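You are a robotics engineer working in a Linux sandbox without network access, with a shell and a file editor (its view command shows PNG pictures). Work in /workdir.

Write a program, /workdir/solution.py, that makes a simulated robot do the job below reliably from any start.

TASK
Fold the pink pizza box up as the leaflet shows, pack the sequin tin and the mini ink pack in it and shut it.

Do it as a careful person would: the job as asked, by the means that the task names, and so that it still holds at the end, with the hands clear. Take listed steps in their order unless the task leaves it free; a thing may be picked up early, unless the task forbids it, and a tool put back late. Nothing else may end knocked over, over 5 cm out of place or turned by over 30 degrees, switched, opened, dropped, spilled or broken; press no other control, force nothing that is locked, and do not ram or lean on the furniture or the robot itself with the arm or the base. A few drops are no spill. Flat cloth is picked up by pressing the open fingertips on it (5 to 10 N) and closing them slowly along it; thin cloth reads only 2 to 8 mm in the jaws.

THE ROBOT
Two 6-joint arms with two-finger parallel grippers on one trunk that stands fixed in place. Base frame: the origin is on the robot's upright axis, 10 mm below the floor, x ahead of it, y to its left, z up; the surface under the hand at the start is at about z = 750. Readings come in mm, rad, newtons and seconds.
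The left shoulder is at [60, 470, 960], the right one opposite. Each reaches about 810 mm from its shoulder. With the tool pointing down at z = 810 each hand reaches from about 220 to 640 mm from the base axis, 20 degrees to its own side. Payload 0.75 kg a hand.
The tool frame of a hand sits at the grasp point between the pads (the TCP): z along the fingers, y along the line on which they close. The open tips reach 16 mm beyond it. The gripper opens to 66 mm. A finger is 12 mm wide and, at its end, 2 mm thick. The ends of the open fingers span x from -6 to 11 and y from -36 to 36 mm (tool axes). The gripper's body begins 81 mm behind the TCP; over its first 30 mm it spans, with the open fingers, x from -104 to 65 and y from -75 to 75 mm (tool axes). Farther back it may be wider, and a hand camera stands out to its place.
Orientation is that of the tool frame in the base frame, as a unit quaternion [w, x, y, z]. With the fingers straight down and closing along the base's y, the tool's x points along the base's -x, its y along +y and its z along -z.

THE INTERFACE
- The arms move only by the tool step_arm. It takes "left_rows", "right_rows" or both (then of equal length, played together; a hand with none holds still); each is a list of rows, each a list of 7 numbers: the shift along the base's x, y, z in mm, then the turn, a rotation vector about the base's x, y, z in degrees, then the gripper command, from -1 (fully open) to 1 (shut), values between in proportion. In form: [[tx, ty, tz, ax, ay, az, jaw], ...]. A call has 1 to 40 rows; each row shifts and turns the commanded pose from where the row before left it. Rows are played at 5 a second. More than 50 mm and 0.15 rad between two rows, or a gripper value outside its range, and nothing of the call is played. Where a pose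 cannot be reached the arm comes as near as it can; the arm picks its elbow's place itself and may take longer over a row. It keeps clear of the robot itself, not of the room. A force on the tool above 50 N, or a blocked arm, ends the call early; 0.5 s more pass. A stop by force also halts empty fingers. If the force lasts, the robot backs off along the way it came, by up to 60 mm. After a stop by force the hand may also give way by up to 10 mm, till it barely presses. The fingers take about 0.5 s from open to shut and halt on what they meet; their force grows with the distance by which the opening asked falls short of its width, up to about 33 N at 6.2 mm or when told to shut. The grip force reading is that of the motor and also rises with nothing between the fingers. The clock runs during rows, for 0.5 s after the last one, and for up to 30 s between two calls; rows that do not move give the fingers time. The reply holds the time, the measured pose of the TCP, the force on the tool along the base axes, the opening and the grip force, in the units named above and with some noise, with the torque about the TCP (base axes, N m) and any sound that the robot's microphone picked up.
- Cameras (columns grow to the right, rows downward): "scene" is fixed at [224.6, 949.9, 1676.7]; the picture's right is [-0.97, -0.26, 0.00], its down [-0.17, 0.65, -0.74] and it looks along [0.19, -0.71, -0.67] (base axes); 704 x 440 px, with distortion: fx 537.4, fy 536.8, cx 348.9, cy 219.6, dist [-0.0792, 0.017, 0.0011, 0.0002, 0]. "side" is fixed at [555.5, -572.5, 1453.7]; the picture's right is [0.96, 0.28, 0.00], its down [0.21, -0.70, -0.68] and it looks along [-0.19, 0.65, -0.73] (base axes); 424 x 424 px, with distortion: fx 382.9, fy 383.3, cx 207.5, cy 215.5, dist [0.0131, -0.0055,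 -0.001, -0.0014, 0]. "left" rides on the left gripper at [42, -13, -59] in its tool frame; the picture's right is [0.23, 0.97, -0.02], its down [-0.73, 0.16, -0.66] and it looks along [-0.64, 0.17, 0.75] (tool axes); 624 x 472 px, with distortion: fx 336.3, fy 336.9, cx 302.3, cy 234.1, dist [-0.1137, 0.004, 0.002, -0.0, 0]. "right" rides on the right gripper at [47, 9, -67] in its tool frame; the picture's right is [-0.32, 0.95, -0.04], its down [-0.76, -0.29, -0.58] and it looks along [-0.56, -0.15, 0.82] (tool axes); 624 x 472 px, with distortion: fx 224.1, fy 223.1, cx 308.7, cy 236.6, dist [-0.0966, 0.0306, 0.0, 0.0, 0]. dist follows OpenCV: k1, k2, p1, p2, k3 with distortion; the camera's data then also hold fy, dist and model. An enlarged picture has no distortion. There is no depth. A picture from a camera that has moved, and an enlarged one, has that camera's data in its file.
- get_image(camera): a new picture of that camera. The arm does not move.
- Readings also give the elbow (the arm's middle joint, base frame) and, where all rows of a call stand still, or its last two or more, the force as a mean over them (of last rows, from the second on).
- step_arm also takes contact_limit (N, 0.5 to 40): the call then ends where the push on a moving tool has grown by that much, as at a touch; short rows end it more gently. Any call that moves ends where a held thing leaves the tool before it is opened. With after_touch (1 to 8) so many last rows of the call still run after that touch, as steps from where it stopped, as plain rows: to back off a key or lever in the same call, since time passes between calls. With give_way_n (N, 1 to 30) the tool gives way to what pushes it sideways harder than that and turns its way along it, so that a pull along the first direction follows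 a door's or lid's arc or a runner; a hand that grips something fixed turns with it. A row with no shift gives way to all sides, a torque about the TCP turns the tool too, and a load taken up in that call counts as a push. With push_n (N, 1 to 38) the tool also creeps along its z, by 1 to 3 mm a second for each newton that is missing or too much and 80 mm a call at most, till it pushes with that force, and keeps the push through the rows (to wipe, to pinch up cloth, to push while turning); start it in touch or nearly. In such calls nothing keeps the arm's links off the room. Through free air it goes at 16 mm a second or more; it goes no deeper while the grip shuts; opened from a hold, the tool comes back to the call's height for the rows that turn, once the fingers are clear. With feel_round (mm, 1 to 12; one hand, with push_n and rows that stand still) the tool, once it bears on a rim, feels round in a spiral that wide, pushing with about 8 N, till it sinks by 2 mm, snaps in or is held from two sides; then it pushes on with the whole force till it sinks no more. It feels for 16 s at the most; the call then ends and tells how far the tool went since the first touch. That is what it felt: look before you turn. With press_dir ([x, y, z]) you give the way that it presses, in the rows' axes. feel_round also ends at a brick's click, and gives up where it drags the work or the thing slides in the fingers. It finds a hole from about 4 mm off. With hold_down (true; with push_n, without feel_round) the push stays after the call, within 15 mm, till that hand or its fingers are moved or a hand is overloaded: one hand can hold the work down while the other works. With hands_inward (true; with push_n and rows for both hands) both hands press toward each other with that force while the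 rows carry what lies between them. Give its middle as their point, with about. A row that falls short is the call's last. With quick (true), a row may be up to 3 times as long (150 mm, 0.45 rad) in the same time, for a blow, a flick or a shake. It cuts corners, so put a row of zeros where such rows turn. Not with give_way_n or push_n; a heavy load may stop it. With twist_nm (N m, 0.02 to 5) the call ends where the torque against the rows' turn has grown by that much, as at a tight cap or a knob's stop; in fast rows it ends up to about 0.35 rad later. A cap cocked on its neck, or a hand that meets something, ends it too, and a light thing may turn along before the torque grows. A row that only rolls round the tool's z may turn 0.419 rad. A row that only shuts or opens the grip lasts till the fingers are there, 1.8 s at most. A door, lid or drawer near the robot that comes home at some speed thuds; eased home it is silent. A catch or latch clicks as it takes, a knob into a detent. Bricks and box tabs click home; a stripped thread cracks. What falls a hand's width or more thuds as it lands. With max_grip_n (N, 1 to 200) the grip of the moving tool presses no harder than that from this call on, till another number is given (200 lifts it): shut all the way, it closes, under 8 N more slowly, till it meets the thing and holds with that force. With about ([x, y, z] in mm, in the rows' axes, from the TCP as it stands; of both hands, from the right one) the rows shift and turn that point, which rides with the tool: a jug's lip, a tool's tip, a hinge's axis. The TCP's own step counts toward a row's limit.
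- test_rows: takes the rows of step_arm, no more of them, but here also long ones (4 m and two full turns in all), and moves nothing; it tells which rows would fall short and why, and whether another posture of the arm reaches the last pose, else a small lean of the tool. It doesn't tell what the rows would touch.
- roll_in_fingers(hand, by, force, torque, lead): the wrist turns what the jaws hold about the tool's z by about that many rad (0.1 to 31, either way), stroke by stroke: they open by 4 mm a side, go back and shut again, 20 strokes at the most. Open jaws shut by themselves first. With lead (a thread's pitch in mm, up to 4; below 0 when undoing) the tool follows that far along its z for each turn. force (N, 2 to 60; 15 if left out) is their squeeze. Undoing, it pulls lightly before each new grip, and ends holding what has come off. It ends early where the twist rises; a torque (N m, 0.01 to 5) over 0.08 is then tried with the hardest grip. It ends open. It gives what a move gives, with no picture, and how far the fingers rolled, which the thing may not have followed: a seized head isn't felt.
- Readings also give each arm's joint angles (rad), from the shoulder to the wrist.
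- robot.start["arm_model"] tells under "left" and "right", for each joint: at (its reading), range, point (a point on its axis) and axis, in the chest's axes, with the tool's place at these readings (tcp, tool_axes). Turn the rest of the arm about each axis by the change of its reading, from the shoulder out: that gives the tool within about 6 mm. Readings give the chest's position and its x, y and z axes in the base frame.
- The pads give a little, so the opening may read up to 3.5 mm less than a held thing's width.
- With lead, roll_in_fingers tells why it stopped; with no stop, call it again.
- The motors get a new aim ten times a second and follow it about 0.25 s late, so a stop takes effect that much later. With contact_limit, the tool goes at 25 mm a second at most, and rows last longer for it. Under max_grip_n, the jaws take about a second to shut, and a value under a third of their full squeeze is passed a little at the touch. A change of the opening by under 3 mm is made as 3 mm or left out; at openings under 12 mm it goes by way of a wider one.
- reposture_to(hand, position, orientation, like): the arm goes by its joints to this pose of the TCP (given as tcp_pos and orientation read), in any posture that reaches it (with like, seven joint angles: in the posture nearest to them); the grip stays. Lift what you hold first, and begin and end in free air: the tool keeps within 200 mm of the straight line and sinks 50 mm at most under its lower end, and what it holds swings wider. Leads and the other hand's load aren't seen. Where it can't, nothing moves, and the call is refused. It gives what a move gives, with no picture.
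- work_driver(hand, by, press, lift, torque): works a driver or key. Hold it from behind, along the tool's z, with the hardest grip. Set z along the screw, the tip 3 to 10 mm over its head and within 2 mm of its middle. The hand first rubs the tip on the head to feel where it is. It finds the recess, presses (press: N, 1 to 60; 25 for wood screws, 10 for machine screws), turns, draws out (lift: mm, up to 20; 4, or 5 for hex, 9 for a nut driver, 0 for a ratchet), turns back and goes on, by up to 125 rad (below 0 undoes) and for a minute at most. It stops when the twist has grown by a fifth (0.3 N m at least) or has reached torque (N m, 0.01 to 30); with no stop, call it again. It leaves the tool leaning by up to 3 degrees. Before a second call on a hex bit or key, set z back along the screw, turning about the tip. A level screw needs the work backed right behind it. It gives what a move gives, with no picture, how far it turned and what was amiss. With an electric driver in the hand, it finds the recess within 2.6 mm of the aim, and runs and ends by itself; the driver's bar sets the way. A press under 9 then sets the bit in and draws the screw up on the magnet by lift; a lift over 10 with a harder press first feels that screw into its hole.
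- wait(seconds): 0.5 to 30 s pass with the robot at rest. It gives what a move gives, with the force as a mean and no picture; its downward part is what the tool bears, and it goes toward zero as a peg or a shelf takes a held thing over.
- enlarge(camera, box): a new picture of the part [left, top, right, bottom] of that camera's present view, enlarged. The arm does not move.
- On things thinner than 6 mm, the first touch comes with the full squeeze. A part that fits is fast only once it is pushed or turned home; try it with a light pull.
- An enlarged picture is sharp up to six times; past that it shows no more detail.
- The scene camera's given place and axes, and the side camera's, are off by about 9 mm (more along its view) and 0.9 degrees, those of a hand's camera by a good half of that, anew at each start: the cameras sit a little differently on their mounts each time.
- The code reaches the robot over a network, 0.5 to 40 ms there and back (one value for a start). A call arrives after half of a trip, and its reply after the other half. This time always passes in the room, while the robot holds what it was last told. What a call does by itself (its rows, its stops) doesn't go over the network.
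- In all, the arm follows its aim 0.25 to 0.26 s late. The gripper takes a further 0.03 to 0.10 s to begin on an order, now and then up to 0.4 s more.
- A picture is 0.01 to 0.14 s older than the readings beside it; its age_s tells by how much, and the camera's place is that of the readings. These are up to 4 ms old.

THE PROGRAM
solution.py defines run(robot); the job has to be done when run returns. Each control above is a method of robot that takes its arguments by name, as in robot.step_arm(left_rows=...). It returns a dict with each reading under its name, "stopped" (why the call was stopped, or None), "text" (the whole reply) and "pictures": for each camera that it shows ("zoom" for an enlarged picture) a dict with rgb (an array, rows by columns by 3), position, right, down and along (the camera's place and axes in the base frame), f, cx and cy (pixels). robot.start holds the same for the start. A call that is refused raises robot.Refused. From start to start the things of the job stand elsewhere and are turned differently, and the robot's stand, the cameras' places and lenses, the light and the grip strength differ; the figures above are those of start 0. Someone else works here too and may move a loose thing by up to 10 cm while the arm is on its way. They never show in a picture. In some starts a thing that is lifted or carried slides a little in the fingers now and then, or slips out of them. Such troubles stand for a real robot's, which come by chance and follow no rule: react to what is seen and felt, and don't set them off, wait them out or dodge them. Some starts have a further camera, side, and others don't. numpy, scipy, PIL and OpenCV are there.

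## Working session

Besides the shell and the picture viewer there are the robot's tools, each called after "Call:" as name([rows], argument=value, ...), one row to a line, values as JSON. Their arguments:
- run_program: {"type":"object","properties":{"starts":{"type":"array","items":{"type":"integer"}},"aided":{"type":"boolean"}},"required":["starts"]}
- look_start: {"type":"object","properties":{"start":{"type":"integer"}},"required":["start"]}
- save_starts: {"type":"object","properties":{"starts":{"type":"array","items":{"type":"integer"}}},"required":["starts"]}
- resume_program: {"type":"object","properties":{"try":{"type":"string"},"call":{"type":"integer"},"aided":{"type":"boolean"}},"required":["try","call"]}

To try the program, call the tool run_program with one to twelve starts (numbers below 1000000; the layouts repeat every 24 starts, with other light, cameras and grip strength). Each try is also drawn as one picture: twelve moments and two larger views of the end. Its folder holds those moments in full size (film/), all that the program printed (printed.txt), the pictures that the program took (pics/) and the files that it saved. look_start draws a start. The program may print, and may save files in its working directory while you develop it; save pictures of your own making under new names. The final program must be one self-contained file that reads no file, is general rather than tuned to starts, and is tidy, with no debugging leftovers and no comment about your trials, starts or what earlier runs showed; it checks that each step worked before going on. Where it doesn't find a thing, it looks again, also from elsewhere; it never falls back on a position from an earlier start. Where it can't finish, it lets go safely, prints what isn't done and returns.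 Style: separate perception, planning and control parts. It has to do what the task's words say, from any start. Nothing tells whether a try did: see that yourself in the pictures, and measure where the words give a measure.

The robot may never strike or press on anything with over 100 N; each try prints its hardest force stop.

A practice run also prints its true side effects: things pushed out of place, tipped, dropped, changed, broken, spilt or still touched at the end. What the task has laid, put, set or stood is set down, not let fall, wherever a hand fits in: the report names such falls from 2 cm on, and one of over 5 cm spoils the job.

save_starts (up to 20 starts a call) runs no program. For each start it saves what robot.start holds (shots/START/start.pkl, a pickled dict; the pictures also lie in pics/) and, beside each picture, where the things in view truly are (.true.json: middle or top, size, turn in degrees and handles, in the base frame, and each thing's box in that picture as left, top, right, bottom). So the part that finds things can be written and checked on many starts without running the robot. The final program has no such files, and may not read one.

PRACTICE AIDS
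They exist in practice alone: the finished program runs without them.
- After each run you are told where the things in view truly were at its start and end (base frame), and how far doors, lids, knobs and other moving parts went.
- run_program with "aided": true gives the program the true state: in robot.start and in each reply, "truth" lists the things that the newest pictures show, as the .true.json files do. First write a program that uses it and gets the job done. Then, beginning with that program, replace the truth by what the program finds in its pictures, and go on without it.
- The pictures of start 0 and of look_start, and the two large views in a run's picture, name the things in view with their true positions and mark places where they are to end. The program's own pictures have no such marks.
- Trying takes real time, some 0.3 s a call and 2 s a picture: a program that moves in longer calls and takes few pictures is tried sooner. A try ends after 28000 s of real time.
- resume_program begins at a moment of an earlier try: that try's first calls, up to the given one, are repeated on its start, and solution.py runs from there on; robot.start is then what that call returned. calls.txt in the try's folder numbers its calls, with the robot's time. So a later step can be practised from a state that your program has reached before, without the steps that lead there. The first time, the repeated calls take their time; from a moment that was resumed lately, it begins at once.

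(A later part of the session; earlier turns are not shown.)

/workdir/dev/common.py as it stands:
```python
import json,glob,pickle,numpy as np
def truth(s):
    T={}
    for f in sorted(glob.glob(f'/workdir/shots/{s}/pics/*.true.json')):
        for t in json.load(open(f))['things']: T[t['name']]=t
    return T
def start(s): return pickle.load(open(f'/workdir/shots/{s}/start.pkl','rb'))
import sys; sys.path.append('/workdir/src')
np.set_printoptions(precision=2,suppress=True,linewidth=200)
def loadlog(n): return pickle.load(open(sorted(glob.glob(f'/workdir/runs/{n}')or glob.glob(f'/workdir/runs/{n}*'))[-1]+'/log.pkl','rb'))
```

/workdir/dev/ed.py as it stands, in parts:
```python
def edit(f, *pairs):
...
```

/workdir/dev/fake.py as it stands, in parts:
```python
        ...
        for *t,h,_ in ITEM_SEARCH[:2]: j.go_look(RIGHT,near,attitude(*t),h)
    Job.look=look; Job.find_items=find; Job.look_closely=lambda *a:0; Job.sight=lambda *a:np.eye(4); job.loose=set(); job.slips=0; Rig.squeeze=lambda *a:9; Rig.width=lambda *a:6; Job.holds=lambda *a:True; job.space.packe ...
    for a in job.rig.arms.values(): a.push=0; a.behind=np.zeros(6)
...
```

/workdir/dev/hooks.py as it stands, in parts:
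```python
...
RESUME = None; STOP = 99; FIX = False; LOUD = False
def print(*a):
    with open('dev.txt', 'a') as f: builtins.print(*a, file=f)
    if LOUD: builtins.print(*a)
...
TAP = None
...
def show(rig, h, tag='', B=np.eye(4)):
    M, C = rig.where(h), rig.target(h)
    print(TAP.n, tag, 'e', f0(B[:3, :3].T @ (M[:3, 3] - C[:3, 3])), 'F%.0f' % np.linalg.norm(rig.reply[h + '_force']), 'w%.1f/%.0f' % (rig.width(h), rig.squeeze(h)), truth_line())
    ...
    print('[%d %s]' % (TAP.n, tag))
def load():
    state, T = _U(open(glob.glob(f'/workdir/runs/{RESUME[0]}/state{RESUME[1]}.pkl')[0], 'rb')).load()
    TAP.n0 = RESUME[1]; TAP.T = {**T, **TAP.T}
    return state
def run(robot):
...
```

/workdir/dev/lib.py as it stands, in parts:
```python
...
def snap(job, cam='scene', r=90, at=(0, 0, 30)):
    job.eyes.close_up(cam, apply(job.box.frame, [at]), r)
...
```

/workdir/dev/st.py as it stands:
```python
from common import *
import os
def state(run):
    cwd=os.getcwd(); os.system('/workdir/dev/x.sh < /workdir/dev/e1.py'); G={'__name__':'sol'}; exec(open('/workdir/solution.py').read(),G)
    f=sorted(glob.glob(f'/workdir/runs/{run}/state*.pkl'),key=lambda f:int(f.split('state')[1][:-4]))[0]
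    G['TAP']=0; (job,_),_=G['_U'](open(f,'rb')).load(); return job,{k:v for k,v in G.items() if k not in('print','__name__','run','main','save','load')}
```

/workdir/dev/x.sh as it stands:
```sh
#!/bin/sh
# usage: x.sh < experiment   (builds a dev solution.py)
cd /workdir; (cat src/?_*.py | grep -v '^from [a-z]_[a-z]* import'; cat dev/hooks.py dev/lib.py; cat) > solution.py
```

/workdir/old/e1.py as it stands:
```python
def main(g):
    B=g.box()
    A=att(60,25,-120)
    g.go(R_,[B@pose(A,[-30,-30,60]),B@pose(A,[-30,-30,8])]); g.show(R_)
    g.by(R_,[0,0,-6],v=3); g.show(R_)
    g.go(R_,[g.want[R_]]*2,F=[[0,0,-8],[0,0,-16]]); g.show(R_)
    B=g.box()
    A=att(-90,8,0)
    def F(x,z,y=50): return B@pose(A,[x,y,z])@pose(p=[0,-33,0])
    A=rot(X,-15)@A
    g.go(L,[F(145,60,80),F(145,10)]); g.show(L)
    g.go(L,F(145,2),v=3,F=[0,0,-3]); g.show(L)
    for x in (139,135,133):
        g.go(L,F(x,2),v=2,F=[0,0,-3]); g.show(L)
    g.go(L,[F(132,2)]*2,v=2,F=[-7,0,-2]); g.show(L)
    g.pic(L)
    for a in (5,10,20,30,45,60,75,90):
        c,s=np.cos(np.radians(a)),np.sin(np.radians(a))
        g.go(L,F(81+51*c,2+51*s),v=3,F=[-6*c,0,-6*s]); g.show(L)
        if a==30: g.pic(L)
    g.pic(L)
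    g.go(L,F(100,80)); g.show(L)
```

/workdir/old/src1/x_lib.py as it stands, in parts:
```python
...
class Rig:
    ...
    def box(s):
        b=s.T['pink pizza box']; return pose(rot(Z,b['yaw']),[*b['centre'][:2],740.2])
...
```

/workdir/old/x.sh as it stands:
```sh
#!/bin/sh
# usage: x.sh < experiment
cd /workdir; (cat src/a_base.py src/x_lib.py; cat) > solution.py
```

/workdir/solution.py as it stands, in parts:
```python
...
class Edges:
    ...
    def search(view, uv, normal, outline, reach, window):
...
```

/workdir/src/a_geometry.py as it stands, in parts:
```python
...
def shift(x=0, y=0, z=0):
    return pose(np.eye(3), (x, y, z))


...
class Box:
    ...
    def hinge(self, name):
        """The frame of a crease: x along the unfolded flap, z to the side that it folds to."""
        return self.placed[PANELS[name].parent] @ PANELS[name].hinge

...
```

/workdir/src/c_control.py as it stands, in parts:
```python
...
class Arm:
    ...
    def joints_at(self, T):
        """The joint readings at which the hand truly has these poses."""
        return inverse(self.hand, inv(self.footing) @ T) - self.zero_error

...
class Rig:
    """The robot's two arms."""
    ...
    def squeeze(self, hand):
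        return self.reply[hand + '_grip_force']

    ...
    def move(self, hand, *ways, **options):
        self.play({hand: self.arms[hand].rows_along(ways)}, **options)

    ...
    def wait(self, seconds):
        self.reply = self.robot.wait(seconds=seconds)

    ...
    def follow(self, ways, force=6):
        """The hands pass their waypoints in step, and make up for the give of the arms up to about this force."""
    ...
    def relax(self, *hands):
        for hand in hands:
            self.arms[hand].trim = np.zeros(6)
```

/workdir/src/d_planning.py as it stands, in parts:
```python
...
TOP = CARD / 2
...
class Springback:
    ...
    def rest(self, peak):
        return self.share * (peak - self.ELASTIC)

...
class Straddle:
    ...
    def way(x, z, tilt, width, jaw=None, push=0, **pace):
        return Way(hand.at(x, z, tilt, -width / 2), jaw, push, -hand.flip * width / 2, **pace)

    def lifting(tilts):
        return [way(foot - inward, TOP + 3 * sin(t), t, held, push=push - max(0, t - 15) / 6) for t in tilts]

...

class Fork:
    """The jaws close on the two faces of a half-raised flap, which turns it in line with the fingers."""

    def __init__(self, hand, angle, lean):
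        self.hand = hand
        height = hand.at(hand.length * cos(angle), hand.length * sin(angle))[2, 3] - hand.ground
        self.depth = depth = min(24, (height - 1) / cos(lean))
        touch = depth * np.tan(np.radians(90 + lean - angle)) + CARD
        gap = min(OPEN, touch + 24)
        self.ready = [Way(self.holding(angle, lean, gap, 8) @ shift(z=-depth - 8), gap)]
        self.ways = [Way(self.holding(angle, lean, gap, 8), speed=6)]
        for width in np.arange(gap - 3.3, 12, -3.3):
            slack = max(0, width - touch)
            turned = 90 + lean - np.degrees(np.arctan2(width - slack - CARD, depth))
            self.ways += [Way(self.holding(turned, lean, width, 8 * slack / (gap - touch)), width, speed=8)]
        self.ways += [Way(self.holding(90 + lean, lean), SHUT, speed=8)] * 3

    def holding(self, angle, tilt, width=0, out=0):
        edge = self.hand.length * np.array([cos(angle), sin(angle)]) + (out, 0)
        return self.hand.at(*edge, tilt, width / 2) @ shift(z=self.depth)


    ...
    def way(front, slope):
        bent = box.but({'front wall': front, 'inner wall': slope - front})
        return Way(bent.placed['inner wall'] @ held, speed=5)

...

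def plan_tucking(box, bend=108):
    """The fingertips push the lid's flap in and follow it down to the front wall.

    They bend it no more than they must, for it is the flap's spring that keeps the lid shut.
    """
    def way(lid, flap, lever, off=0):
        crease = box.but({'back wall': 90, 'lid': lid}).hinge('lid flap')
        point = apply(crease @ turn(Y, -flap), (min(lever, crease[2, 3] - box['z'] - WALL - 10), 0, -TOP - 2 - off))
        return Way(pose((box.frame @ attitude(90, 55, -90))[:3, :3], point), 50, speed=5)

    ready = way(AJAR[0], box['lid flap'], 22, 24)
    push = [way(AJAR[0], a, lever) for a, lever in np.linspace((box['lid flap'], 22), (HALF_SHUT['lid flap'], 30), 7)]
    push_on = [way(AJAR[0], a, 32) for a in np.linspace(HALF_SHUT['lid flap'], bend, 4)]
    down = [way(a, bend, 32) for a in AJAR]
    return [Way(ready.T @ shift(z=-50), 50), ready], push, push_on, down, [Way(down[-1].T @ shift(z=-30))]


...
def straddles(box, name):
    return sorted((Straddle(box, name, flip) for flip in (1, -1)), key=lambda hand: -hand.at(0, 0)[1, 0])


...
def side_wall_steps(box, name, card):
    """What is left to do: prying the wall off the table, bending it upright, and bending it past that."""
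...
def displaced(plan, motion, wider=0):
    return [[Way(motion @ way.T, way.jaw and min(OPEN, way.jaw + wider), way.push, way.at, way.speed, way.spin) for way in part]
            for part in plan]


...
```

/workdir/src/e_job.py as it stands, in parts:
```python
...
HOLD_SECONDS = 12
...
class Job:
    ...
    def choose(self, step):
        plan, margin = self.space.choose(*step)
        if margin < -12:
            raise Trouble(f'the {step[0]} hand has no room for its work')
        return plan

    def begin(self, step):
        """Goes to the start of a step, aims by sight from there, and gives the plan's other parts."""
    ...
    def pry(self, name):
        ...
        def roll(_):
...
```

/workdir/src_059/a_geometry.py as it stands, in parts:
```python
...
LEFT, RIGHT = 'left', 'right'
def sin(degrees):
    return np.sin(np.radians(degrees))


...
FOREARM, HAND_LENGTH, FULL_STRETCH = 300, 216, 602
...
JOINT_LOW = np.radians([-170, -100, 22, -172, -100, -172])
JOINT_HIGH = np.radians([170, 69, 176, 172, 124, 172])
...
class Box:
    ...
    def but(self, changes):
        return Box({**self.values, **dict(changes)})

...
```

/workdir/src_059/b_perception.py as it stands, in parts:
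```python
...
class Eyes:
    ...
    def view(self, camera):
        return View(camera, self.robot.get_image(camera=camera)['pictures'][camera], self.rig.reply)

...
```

```bash
cd /workdir/dev && cat > /tmp/e.py <<'E'
from ed import edit
edit('d_planning',
("PRYING_STYLES = [(-2.0, 22, 3.8, 1.5), (-2.6, 26, 4.8, 1.5), (-1.6, 26, 3.3, 3)]\n","PRYING_TILT = -2.4\n"),
("def plan_prying(hand, angle, start_tilt, push, squeeze, inward, tilt=42, foot=2.5):","def plan_prying(hand, angle, start_tilt, push=26, squeeze=4.8, inward=2, tilt=42, foot=2.5):"),
("    lift = lifting((*np.arange(start_tilt, 0.1, 0.3), 0.5, 1.4, *np.arange(3, 22, 1.5)))\n",
 "    lift = [way(foot - inward, TOP + 3 * sin(t), t, held, push=push - max(0, t - 15) / 6)\n            for t in (*np.arange(start_tilt, 0.1, 0.3), 0.5, 1.4, 3, *np.linspace(5, tilt, 16))]\n"),
(("    def lifting(tilts):","    touch, press = "),""),
("touch, press + pinch, lift, lifting(np.arange(22, tilt + 0.1, 2)), leave, away","touch, press + pinch, lift, leave, away"),
(("def prying_step(","def wall_step"),'''def prying_step(box, name, tilt=PRYING_TILT):
    return LEFT, [plan_prying(hand, box[name], tilt) for hand in straddles(box, name)]


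'''))
edit('e_job',
("self.loose, self.expected, self.slips = set(), {}, 0","self.loose, self.expected, self.prying_tilts = set(), {}, {}"),
(("    def pry(self, name):","    # ---- The leaflet"),'''    def pry(self, name):
        """Lifts a flap off the table. After a miss, the hand's tilt is changed so that both fingertips will bear."""
        rig, tilt, outward = self.rig, self.prying_tilts.get(name, PRYING_TILT), self.box.hinge(name)[:3, 0]
        touch, *parts = self.begin(prying_step(self.box, name, tilt))
        self.expected[name] = self.box[name]
        rig.move(LEFT, *touch)
        miss = rig.miss(LEFT) * [1, 1, 0]
        pinch, lift, leave, away = displaced(parts, shift(*miss), -miss @ outward)
        rig.move(LEFT, *pinch)
        show(rig, LEFT, 'pinch %.1f' % tilt, self.box.hinge(name))
        stuck_on_table = rig.squeeze(LEFT) < 3 and rig.miss(LEFT) @ outward > 4
        self.prying_tilts[name] = tilt + 0.7 if stuck_on_table else max(tilt - 0.3, -3.3)
        if not stuck_on_table:
            rig.move(LEFT, *lift)
            show(rig, LEFT, 'peak', self.box.hinge(name))
            if rig.squeeze(LEFT) > 1:
                self.expected[name] = self.card.rest(42)
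                rig.wait(HOLD_SECONDS)
            rig.move(LEFT, *leave)
        rig.move(LEFT, *away)

'''),
("f'the {name} does not stay up', 9)","f'the {name} does not stay up', 18)"),
("'the front wall does not come up', 10)","'the front wall does not come up', 18)"),
(("            rig.follow({RIGHT: up + over})","            rig.relax(RIGHT)\n            show(rig, RIGHT, 'rolled')"),"            rig.follow({RIGHT: over})\n"),
("(sweep, up, over, down, clamp, leave)","(sweep, over, clamp, leave)"),
)
edit('d_planning',("return [ready], sweep, roll[:7], roll[7:-2], roll[-2:] + narrow, clamp, leave","return [ready], sweep, roll + narrow, clamp, leave"))
E
PYTHONPATH=. python3 /tmp/e.py; cat ed.py; grep -n "away = " -B3 -A2 ../src/d_planning.py; sed -i "s/job.slips=0/job.prying_tilts={}; job.fit=1/" fake.py; ./x.sh < e1.py; /usr/bin/time -v python3 fake.py '059_start1[56]' 059_start8 2>&1 | grep -v "^\s[A-LN-Z]\|Major\|Minor"
```

```text
def edit(f, *pairs):
    p='/workdir/'+(f if '/' in f else 'src/'+f+'.py'); s=open(p).read()
    for a,b in pairs:
        if isinstance(a,tuple):
            i=s.index(a[0]); j=s.index(a[1],i); s=s[:i]+b+s[j:]
        else:
            assert s.count(a)==1,(s.count(a),a); s=s.replace(a,b)
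    open(p,'w').write(s)
85-    lift = [way(foot - inward, TOP + 3 * sin(t), t, held, push=push - max(0, t - 15) / 6)
86-            for t in (*np.arange(start_tilt, 0.1, 0.3), 0.5, 1.4, 3, *np.linspace(5, tilt, 16))]
87-    leave = [way(foot - 2, 6, tilt, held), way(foot - 3, 8, tilt, held, gap + 6), way(foot - 3, 10, tilt * 0.6, gap, spin=4)]
88:    away = [way(foot - 3, 14, tilt * 0.45, gap, gap + 6, speed=4), way(foot, 50, 0, gap)]
89-    return [way(foot, 7, start_tilt, gap, gap)], touch, press + pinch, lift, leave, away
90-
bash: line 582: /usr/bin/time: No such file or directory
```

```bash
cd /workdir/dev && cat > /tmp/e.py <<'E'
from ed import edit
edit('d_planning',
(("    leave = [way(foot - 2, 6","\n\nclass Fork"),'''    leave = [way(foot - 2, 6, tilt, held), way(foot - 3, 8, tilt, held, gap + 6),
             way(foot - 3, 10, 0.6 * tilt, gap, spin=4), way(foot - 3, 14, 0.45 * tilt, gap, speed=4)]
    return [way(foot, 7, start_tilt, gap, gap)], touch, press + pinch, lift, leave, [way(foot, 50, 0, gap, speed=12)]
'''))
edit('dev/hooks.py',
("def load():\n","def load():\n    global RESUME\n    if isinstance(RESUME, list): RESUME = min(RESUME, key=lambda r: abs(TAP.start['time'] - float([l for l in open(f'/workdir/runs/{r[0]}/calls.txt') if l.startswith(f'{r[1]} ')][0].split()[1])))\n"))
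E
PYTHONPATH=. python3 /tmp/e.py; ./x.sh < e1.py; echo "import resource; print(resource.getrusage(0).ru_maxrss/1e3,'MB')" >> fake.py; time python3 fake.py '059_start1[56]' 059_start8; ls ../runs/059_start13/*.pkl ../runs/059_start14/*.pkl | xargs -n1 basename | tr '\n' ' '
```

```text
15 |side >290 200 -27 >434 200 12 |fold >398 220 4 |fron |inne >374 140 12 |back |fold >374 140 -12 |pack |pack |shut
16 |side >386 240 -42 Trying again: the left arm cannot reach [316. 303. 775.] >362 240 4 |fold |fron |inne >362 160 12 |back |fold >374 160 -12 |pack >374 120 -4 |pack |shut
8 |side >470 260 -20 Trying again: the left arm cannot reach [380. 293. 777.] >398 360 -36 |fold >386 280 -4 |fron >386 260 -4 |inne >374 120 4 |back |fold >374 120 -12 |pack |pack |shut
176.316 MB
log.pkl notes.pkl state232.pkl state311.pkl state351.pkl state417.pkl state443.pkl state514.pkl state566.pkl state601.pkl state69.pkl log.pkl notes.pkl state309.pkl state389.pkl state462.pkl state527.pkl state541.pkl state613.pkl state680.pkl state69.pkl state715.pkl 
real	1m5.268s
user	1m1.810s
sys	0m2.832s
```

```bash
cd /workdir/dev && cat > t1.py <<'E'
from st import *
for run,goal in [('059_start16',(386,240,-42)),('059_start8',(470,260,-20))]:
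    job,G=state(run); globals().update(G)
    box=job.box.but(zip(('x','y','yaw'),goal)); arm=job.rig.arms[LEFT]
    for st in side_wall_steps(box,'left side',job.card):
        plan,m=job.space.choose(*st); ways=[w for p in plan for w in p]
        q=np.degrees(arm.joints_at(np.array([w.T for w in ways]))); d=np.abs(np.diff(q,axis=0)).max(1); i=d.argmax()
        print(m, d.max(), q[i], q[i+1], 'min q4',q[:,4].min())
E
python3 t1.py
```

```text
29.82184573076023 20.537895720986654 [-35.8  40.4  96.1   3.1  85.5  91.7] [-34.9  28.8 111.6   2.3  64.9  92.5] min q4 24.888888796174644
15.967101855750997 67.84541926958968 [-30.4   8.6 144.7 -30.6   8.6 -52.2] [-29.5   8.4 148.2 -97.7   5.8  15.6] min q4 5.667924160523994
28.71726084985508 8.143530254828132 [-33.   14.6 129.9  -2.   32.5  97.3] [-32.2  12.3 135.   -4.7  24.4 100.4] min q4 19.70420752495834
19.655334726216726 22.31568520206295 [-26.9  49.1  77.5  -3.9  94.   85.5] [-27.8  36.5  95.6  -2.8  71.7  85. ] min q4 30.638349290884378
28.3830613732985 65.8110551963293 [-32.2  14.7 135.5  38.    6.7  42.7] [-32.9  14.6 139.  103.2   4.9 -23.1] min q4 4.55045712835628
16.462961279035238 8.350047869508959 [-29.4  22.1 116.    1.3  37.5  81.2] [-30.   19.5 121.5   3.4  29.2  78.8] min q4 24.600424982878625
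```

```bash
cd /workdir/dev && cat > /tmp/e.py <<'E'
from ed import edit
edit('d_planning',
("        joints = np.minimum(120 * np.minimum(q - JOINT_LOW, JOINT_HIGH - q).min((1, 2)), FULL_STRETCH - stretch)\n",
 "        leeway = np.concatenate([q - JOINT_LOW, JOINT_HIGH - q, q[..., 4:5] - LEAST_WRIST_BEND], -1)\n        joints = np.minimum(120 * leeway.min((1, 2)), FULL_STRETCH - stretch)\n"))
edit('a_geometry',("HAND_BODY = ","LEAST_WRIST_BEND = np.radians(7)\nHAND_BODY = "))
E
PYTHONPATH=. python3 /tmp/e.py; ./x.sh < e1.py; (python3 fake.py '059_start1[0-4]' & python3 fake.py '059_start1[5-9]' '059_start[289]'; wait)
cat > e2.py <<'E'
RESUME = [('059_start13', 601), ('059_start14', 715)]
_tuck = Job.tuck_flap
def dev_tuck(job, *a):
    _tuck(job, *a); job.eyes.view(RIGHT); snap(job)
Job.tuck_flap = dev_tuck
E
./x.sh < e2.py
```

```text
10 |side >434 200 -4 |fold >386 240 -4 |fron |inne >326 160 12 |back >326 160 -4 |fold >374 160 -12 |pack >350 120 -4 |pack |shut
11 |side >314 220 -20 >434 220 -4 |fold >422 240 -4 |fron |inne >386 140 12 |back |fold >410 140 -4 |pack >398 100 -4 |pack |shut
13 |side >314 220 6 >422 240 20 |fold >338 240 -4 |fron |inne >326 160 12 |back >326 160 -4 |fold >374 160 -12 |pack >338 120 4 |pack |shut
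14 |side >326 180 1 >434 200 4 |fold >398 220 -4 |fron |inne >374 140 12 |back |fold >374 140 -12 |pack >350 120 -4 |pack |shut
179.396 MB
15 |side >290 180 -27 >434 180 12 |fold >386 200 -4 |fron |inne >374 140 12 |back |fold >386 140 -12 |pack >386 100 -4 |pack |shut
16 |side >398 380 -42 |fold >398 300 -12 |fron >386 260 -4 |inne >362 160 12 |back |fold >374 160 -12 |pack >374 120 -4 |pack |shut
17 |side >314 180 -7 >434 180 12 |fold >386 200 4 |fron |inne >386 140 12 |back |fold >410 140 -4 |pack >398 100 -4 |pack |shut
18 |side >482 240 5 >422 380 -36 |fold >410 280 -12 |fron >410 240 -4 |inne >362 120 -4 |back |fold >374 120 -12 |pack |pack |shut
19 |side >434 220 -16 >374 220 12 |fold >386 220 -4 |fron |inne >386 140 12 |back |fold >410 140 -4 |pack >398 100 -4 |pack |shut
2 |side >446 300 4 |fold >422 280 -12 |fron >386 260 -4 |inne >338 160 12 |back >338 160 -4 |fold >374 160 -12 |pack >362 120 -4 |pack |shut
8 |side >446 180 -20 >398 320 4 |fold >386 280 -4 |fron >386 260 -4 |inne >374 120 4 |back |fold >374 120 -12 |pack |pack |shut
9 |side >398 180 28 |fold >386 200 -4 |fron |inne >374 140 12 |back |fold >374 140 -12 |pack >374 100 -4 |pack |shut
180.984 MB
```

Call:
resume_program(try="059_start13", call=601, aided=true)

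```text
start 13: the program ran to its end; ended at 1378 s after 52 calls; force stops 0; side effects: none; picture: runs/060_start13/film.png
truly, at the start (base frame, mm): pink pizza box middle [347.0, 165.0, 744.0], turned 5.0 degrees; sequin tin middle [397.0, -33.0, 761.0], turned 95.0 degrees; pink pizza box inside top [347.0, 166.0, 745.0], turned 5.0 degrees; mini ink pack middle [448.0, -100.0, 760.0], turned -62.0 degrees; pink pizza box back wall middle [339.0, 255.0, 744.0], turned to 0.0 degrees (shut 90.0, open 0.0); pink pizza box right back ear middle [445.0, 264.0, 744.0], turned to 0.0 degrees (shut 90.0, open 0.0); pink pizza box right side middle [453.0, 174.0, 744.0], turned to 0.0 degrees (shut 90.0, open 0.0); pink pizza box lid middle [331.0, 342.0, 744.0], turned to 0.0 degrees (shut 90.0, open 0.0); pink pizza box left back ear middle [233.0, 245.0, 744.0], turned to -0.0 degrees (shut 90.0, open 0.0); pink pizza box left side middle [240.0, 155.0, 744.0], turned to -0.0 degrees (shut 90.0, open 0.0); pink pizza box front wall middle [355.0, 74.0, 744.0], turned to 0.0 degrees (shut 90.0, open 0.0); pink pizza box right lid wing middle [428.0, 354.0, 744.0], turned to 0.0 degrees (shut 90.0, open 0.0); small project board middle [431.0, -85.0, 748.0], turned -137.0 degrees; pink pizza box right front ear middle [461.0, 83.0, 744.0], turned to -0.0 degrees (shut 90.0, open 0.0); pink pizza box wall top middle [357.0, 46.0, 744.0], turned to -0.1 degrees (shut 90.0, open 0.0); pink pizza box inner wall middle [360.0, 18.0, 744.0], turned to -0.1 degrees (shut 90.0, open 0.0)
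truly, at the end (base frame, mm): pink pizza box middle [328.0, 112.0, 744.0], turned 1.0 degrees; sequin tin middle [361.0, 120.0, 753.0], turned 95.0 degrees; pink pizza box inside top [328.0, 113.0, 745.0], turned 1.0 degrees; mini ink pack middle [296.0, 110.0, 753.0], turned -89.0 degrees; purple dotty washi roll middle [448.0, -379.0, 750.0], turned -11.0 degrees; small project board middle [424.0, -89.0, 747.0], turned -134.0 degrees; pink pizza box right back ear middle [380.0, 175.0, 769.0], turned to 89.5 degrees (shut 90.0, open 0.0); teal dotty washi roll middle [550.0, -425.0, 750.0], turned -121.0 degrees; pink pizza box back wall middle [327.0, 178.0, 770.0], turned to 87.8 degrees (shut 90.0, open 0.0); pizza box leaflet middle [623.0, 344.0, 875.0], turned -79.0 degrees; pink pizza box lid middle [328.0, 118.0, 793.0], turned to 95.0 degrees (shut 90.0, open 0.0); pink pizza box wall top middle [329.0, 50.0, 795.0], turned to 95.4 degrees (shut 90.0, open 0.0); pink pizza box left back ear middle [274.0, 174.0, 770.0], turned to 89.5 degrees (shut 90.0, open 0.0); orange dotty washi roll middle [512.0, -498.0, 750.0], turned 178.0 degrees; green dotty washi roll middle [421.0, -548.0, 750.0], turned -101.0 degrees; pink pizza box front wall middle [329.0, 47.0, 770.0], turned to 89.5 degrees (shut 90.0, open 0.0)
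truly, parts that move: pink pizza box back wall turns from 90 (shut) to 0 (open) degrees: 0 at the start, -0.8 to 90.5 on the way, 87.8 at the end; pink pizza box right back ear turns from 90 (shut) to 0 (open) degrees: 0 at the start, 0 to 144.6 on the way, 89.5 at the end; pink pizza box right side turns from 90 (shut) to 0 (open) degrees: 0 at the start, 0 to 135.2 on the way, 90.9 at the end; pink pizza box lid turns from 90 (shut) to 0 (open) degrees: 0 at the start, -3.5 to 95.1 on the way, 95 at the end; pink pizza box left back ear turns from 90 (shut) to 0 (open) degrees: -0 at the start, -0.8 to 146 on the way, 89.5 at the end; pink pizza box left side turns from 90 (shut) to 0 (open) degrees: -0 at the start, -0 to 136.1 on the way, 89.8 at the end; pink pizza box front wall turns from 90 (shut) to 0 (open) degrees: 0 at the start, -2.1 to 90.5 on the way, 89.5 at the end; pink pizza box right lid wing turns from 90 (shut) to 0 (open) degrees: 0 at the start, 0 to 152.1 on the way, 90.7 at the end
DONE
```

```bash
cd /workdir; cat runs/060_start13/dev.txt
```

```text
616 over e 4 1 1 F6 w65.8/0 B 338 111 0 FW90 WT97 IW84 BW90 L55 LF54 LS90 LFE90 LBE90 LLW91 RS91 RFE90 RBE90 RLW91
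624 pushed e 1 -2 0 F11 w50.0/0 B 332 115 1 L65 LF75
627 sight -3.8 3.4 -0.2 90 64 97 true -5.0 1.5 -0.5
639 down e -1 -0 -1 F6 w66.0/0 B 327 117 1 BW87 L79 LF95
639  right e 0 -0 -1 F5 w50.0/0 B 327 117 1 
644 home e 1 -3 -1 F10 w66.0/0 B 328 111 1 L95 LF85
653  look q0.78 6s B 328 112 1  | err RBE-4 
[653 shut done]
```

```bash
cd /workdir/dev && python3 - <<'E'
import re
s=open('tips.py').read()
s=s.replace('''m=re.search(r"^RESUME ?= ?\\(.*, ?(\\d+)\\)",open(d+'/solution.py').read(),re.M)''','''m=re.search(r"^RESUME ?= ?.*start%s', ?(\\d+)\\)"%d.split('start')[-1],open(d+'/solution.py').read(),re.M)''')
open('tips.py','w').write(s)
E
python3 tips.py right BW,L,LF 060_start13:617-640 | cut -c1-110;  python3 tips.py left BW,L,LF 060_start13:615-624 | cut -c1-110
```

```text
== 060_start13
617 tips 29.3 -68.8 129.2 | -20.7 -70.0 129.1 F -6 -9 3 g0 BW90 L55 LF46 t0 
618 tips 30.7 -59.8 108.1 | -19.3 -60.1 108.2 F -6 -9 4 g0 BW90 L56 LF68 t0 
619 tips 32.8 -64.3 104.5 | -17.2 -64.5 104.6 F -6 -9 4 g0 BW90 L60 LF60 t0 
620 tips 31.9 -64.2 101.5 | -18.1 -64.8 101.1 F 3 1 4 g0 BW90 L61 LF61 t0 
621 tips 31.5 -64.1 96.5 | -18.5 -65.9 96.6 F -8 -8 4 g0 BW90 L62 LF63 t0 
622 tips 31.7 -62.9 93.2 | -18.3 -63.6 93.2 F -7 -10 4 g0 BW90 L63 LF68 t0 
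623 tips 32.5 -61.7 91.4 | -17.5 -61.9 91.1 F -6 -8 4 g0 BW90 L64 LF72 t0 
624 tips 32.1 -60.7 87.3 | -17.8 -60.9 87.5 F -6 -9 4 g0 BW90 L65 LF75 t0 
625 tips 31.2 -59.6 87.3 | -18.8 -59.9 87.5 F -7 -9 4 g0 BW90 L65 LF75 t0 
628 tips 31.7 -59.8 84.6 | -18.2 -61.0 84.8 F 1 0 3 g0 BW90 L67 LF75 t0 
629 tips 32.0 -57.7 83.0 | -18.0 -58.0 83.3 F -7 -11 3 g0 BW88 L68 LF78 t0 
630 tips 32.2 -54.6 83.9 | -17.8 -54.8 83.7 F -6 -11 4 g0 BW86 L70 LF84 t1 
631 tips 34.0 -51.0 81.7 | -16.0 -51.2 81.4 F -7 -10 4 g0 BW85 L67 LF96 t0 
632 tips 31.8 -50.4 80.6 | -18.2 -50.7 80.6 F -6 -9 3 g0 BW85 L66 LF97 t0 
633 tips 32.9 -50.5 78.9 | -17.1 -50.9 78.8 F 3 2 4 g0 BW85 L67 LF97 t0 
634 tips 31.7 -52.7 72.1 | -18.3 -52.7 72.1 F 2 1 4 g0 BW86 L69 LF97 t0 
635 tips 31.1 -52.4 69.4 | -18.9 -52.8 69.3 F -7 -9 4 g0 BW86 L71 LF97 t0 
636 tips 32.6 -54.1 62.0 | -17.4 -54.4 61.8 F -4 -4 5 g0 BW86 L73 LF98 t0 
637 tips 29.7 -54.0 61.9 | -20.2 -54.4 61.6 F 8 8 -7 g0 BW86 L76 LF95 t0 
638 tips 32.0 -54.1 63.7 | -18.0 -54.9 63.5 F -8 -7 3 g0 BW87 L78 LF95 t0 
639 tips 32.5 -56.2 60.7 | -17.5 -56.8 60.6 F 2 3 4 g0 BW87 L79 LF95 t0 
640 tips 33.4 -75.2 76.8 | -16.6 -75.8 76.5 F 6 9 -7 g0 BW87 L78 LF95 t0 
== 060_start13
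615 tips 3.0 24.6 82.8 | 2.3 69.3 34.2 F -1 2 -6 g0 BW90 L52 LF54 t0 
616 tips 3.4 22.8 80.2 | 2.8 69.5 33.8 F -2 5 -3 g0 BW90 L55 LF54 t0 
618 tips 3.7 20.9 79.9 | 4.6 68.3 33.9 F 2 -0 -4 g0 BW90 L56 LF68 t0 
619 tips 4.3 18.7 77.0 | 4.2 66.3 31.2 F 4 -4 -2 g0 BW90 L60 LF60 t0 
620 tips 6.5 17.4 78.1 | 6.4 64.5 31.9 F -7 3 4 g0 BW90 L61 LF61 t0 
621 tips 6.1 17.0 77.3 | 5.4 64.4 31.3 F 0 0 -8 g0 BW90 L62 LF63 t0 
622 tips 5.7 16.7 78.1 | 6.0 64.1 32.2 F 0 2 -7 g0 BW90 L63 LF68 t0 
623 tips 5.3 17.2 78.2 | 5.8 64.5 32.2 F 3 -1 -7 g1 BW90 L64 LF72 t0 
624 tips 6.6 16.9 78.6 | 6.2 64.1 32.5 F 7 -3 -7 g0 BW90 L65 LF75 t0 
```

```bash
cd /workdir/dev && sed -i 's/def plan_tucking(box, bend=108)/def plan_tucking(box, bend=111)/' ../src/d_planning.py && cat > e2.py <<'E'
RESUME = [('059_start13', 601), ('059_start14', 715)]
plan_tucking.__defaults__ = (97,)
_move = Rig.move
def dev_move(rig, hand, *ways, **o):
    if hand == RIGHT and len(ways) == 4:
        for w in ways: _move(rig, hand, w, **o); TAP.enlarge(camera='side', box=[110, 60, 310, 260]) if 'side' in TAP.start['pictures'] else 0
    else: _move(rig, hand, *ways, **o)
Rig.move = dev_move
E
./x.sh < e2.py
```

```text
(no output)
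```

Call:
resume_program(try="059_start13", call=601, aided=true)

```text
start 13: the program ran to its end; ended at 1515 s after 138 calls; force stops 0; side effects: none; picture: runs/061_start13/film.png
truly, at the start (base frame, mm): pink pizza box middle [347.0, 165.0, 744.0], turned 5.0 degrees; sequin tin middle [397.0, -33.0, 761.0], turned 95.0 degrees; pink pizza box inside top [347.0, 166.0, 745.0], turned 5.0 degrees; mini ink pack middle [448.0, -100.0, 760.0], turned -62.0 degrees; pink pizza box back wall middle [339.0, 255.0, 744.0], turned to 0.0 degrees (shut 90.0, open 0.0); pink pizza box right back ear middle [445.0, 264.0, 744.0], turned to 0.0 degrees (shut 90.0, open 0.0); pink pizza box right side middle [453.0, 174.0, 744.0], turned to 0.0 degrees (shut 90.0, open 0.0); pink pizza box lid middle [331.0, 342.0, 744.0], turned to 0.0 degrees (shut 90.0, open 0.0); pink pizza box left back ear middle [233.0, 245.0, 744.0], turned to -0.0 degrees (shut 90.0, open 0.0); pink pizza box left side middle [240.0, 155.0, 744.0], turned to -0.0 degrees (shut 90.0, open 0.0); pink pizza box front wall middle [355.0, 74.0, 744.0], turned to 0.0 degrees (shut 90.0, open 0.0); pink pizza box right lid wing middle [428.0, 354.0, 744.0], turned to 0.0 degrees (shut 90.0, open 0.0); small project board middle [431.0, -85.0, 748.0], turned -137.0 degrees; pink pizza box right front ear middle [461.0, 83.0, 744.0], turned to -0.0 degrees (shut 90.0, open 0.0); pink pizza box wall top middle [357.0, 46.0, 744.0], turned to -0.1 degrees (shut 90.0, open 0.0); pink pizza box inner wall middle [360.0, 18.0, 744.0], turned to -0.1 degrees (shut 90.0, open 0.0)
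truly, at the end (base frame, mm): pink pizza box middle [330.0, 228.0, 744.0], turned -2.0 degrees; sequin tin middle [363.0, 227.0, 753.0], turned 93.0 degrees; pink pizza box inside top [330.0, 229.0, 745.0], turned -2.0 degrees; mini ink pack middle [297.0, 221.0, 753.0], turned -91.0 degrees; pink pizza box lid flap middle [329.0, 196.0, 893.0], turned to 20.6 degrees (shut 90.0, open 0.0); pink pizza box lid middle [331.0, 258.0, 839.0], turned to 52.3 degrees (shut 90.0, open 0.0); purple dotty washi roll middle [448.0, -379.0, 750.0], turned -11.0 degrees; pink pizza box right lid wing middle [408.0, 239.0, 828.0], turned to 90.8 degrees (shut 90.0, open 0.0); pink pizza box left lid wing middle [253.0, 244.0, 828.0], turned to 90.8 degrees (shut 90.0, open 0.0); small project board middle [424.0, -89.0, 747.0], turned -134.0 degrees; pink pizza box right back ear middle [385.0, 288.0, 769.0], turned to 89.4 degrees (shut 90.0, open 0.0); pink pizza box back wall middle [332.0, 296.0, 770.0], turned to 81.3 degrees (shut 90.0, open 0.0); pink pizza box left back ear middle [279.0, 292.0, 770.0], turned to 89.2 degrees (shut 90.0, open 0.0); pink pizza box wall top middle [328.0, 165.0, 795.0], turned to 95.4 degrees (shut 90.0, open 0.0); pink pizza box right side middle [410.0, 225.0, 770.0], turned to 90.9 degrees (shut 90.0, open 0.0); teal dotty washi roll middle [550.0, -425.0, 750.0], turned -121.0 degrees
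truly, parts that move: pink pizza box back wall turns from 90 (shut) to 0 (open) degrees: 0 at the start, 0 to 90.5 on the way, 81.3 at the end; pink pizza box right back ear turns from 90 (shut) to 0 (open) degrees: 0 at the start, 0 to 90 on the way, 89.4 at the end; pink pizza box right side turns from 90 (shut) to 0 (open) degrees: 0 at the start, 0 to 90.9 on the way, 90.9 at the end; pink pizza box lid turns from 90 (shut) to 0 (open) degrees: 0 at the start, -0.8 to 91.9 on the way, 52.3 at the end; pink pizza box left back ear turns from 90 (shut) to 0 (open) degrees: -0 at the start, -0 to 90.1 on the way, 89.2 at the end; pink pizza box left side turns from 90 (shut) to 0 (open) degrees: -0 at the start, -0 to 89.8 on the way, 89.8 at the end; pink pizza box front wall turns from 90 (shut) to 0 (open) degrees: 0 at the start, 0 to 90.5 on the way, 89.5 at the end; pink pizza box right lid wing turns from 90 (shut) to 0 (open) degrees: 0 at the start, 0 to 90.9 on the way, 90.8 at the end
FAILED shut the lid does not stay shut
```

```bash
cd /workdir/dev; cat ../runs/061_start13/dev.txt;  python3 tips.py right BW,L,LF 061_start13:616-660 | cut -c1-110 | sed 's/tips.*|//' | head -40
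```

```text
616 over e 4 2 1 F6 w66.0/0 B 338 111 0 FW90 WT97 IW84 BW90 L55 LF54 LS90 LFE90 LBE90 LLW91 RS91 RFE90 RBE90 RLW91
627 pushed e 0 -0 1 F12 w50.0/0 B 332 115 0 L65 LF75
630 sight -4.0 5.4 -0.8 93 62 96 true -6.0 2.5 -1.5
642 down e 0 0 -0 F9 w66.0/0 B 327 120 0 BW87 L80
642  right e 1 -0 -2 F10 w50.0/0 B 327 120 0 
645 home e 3 -3 2 F14 w66.0/1 B 330 116 0 L92 LF-5
664  look q0.57 20s B 331 119 0 BW81 L52 LF15 | err y-2 LF+24 LLW-5 RLW-5 BAD
Trying again: the box has been moved
689  look q0.67 1s B 330 135 0  | err LLW-5 
Trying again: the box has been moved
714  look q0.66 1s B 329 181 -1 LF20 | err  
Trying again: the box has been moved
739  look q0.62 3s B 330 228 -2  | err RBE-5 
FAILED shut the lid does not stay shut
== 061_start13
617  -24.9 -41.5 65.7 F -2 -3 -6 g0 BW90 L52 LF53 t0 
618  -23.4 -103.2 103.4 F 6 10 -5 g0 BW90 L52 LF49 t0 
619  -20.8 -110.2 159.6 F -2 -1 -4 g0 BW90 L52 LF49 t0 
620  -21.2 -68.5 130.7 F -7 -9 3 g0 BW90 L52 LF49 t0 
621  -21.5 -60.5 107.9 F -6 -8 4 g0 BW90 L53 LF74 t0 
622  -16.6 -64.7 104.7 F -8 -8 4 g0 BW90 L62 LF55 t0 
623  -17.6 -64.7 100.4 F -1 -4 3 g0 BW90 L63 LF57 t0 
624  -17.5 -64.6 96.1 F -7 -8 4 g0 BW90 L64 LF60 t0 
625  -17.5 -63.4 94.6 F -6 -9 4 g0 BW90 L64 LF64 t0 
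626  -16.7 -63.1 90.7 F -6 -10 5 g0 BW90 L65 LF67 t0 
627  -17.2 -60.1 88.6 F -6 -10 4 g0 BW90 L65 LF75 t0 
628  -17.2 -60.2 88.6 F -6 -10 5 g0 BW90 L65 LF75 t0 
631  -17.1 -61.0 84.0 F 2 0 3 g0 BW90 L67 LF75 t0 
632  -16.8 -60.9 84.1 F 2 4 1 g0 BW90 L67 LF77 t1 
633  -17.0 -59.1 85.8 F -7 -7 2 g0 BW89 L67 LF76 t0 
634  -16.6 -57.6 86.4 F -4 -8 4 g0 BW88 L67 LF77 t0 
635  -16.8 -58.4 84.9 F -2 -5 4 g0 BW88 L68 LF76 t0 
636  -17.4 -59.0 79.8 F 1 1 3 g0 BW88 L71 LF77 t0 
637  -16.6 -60.7 74.2 F 1 1 3 g1 BW88 L74 LF74 t0 
638  -17.9 -59.7 68.7 F 3 0 4 g0 BW86 L77 LF76 t0 
639  -16.4 -59.5 64.7 F 2 -0 4 g0 BW87 L79 LF77 t0 
640  -17.7 -61.3 63.0 F -6 -10 5 g0 BW87 L80 LF74 t0 
641  -16.6 -61.2 63.1 F -7 -13 6 g0 BW87 L80 LF76 t0 
642  -16.7 -61.7 60.7 F 7 6 -5 g0 BW87 L80 LF74 t0 
643  -14.7 -82.9 78.2 F 6 9 -6 g0 BW87 L79 LF54 t0 
645  -20.0 -81.3 79.4 F 6 8 -7 g0 BW88 L92 LF-5 t0 
647  -20.8 -87.3 170.3 F -2 -1 -6 g0 BW81 L52 LF15 t0 
648  -29.0 -380.1 238.9 F 7 5 -0 g0 BW81 L52 LF15 t0 
```

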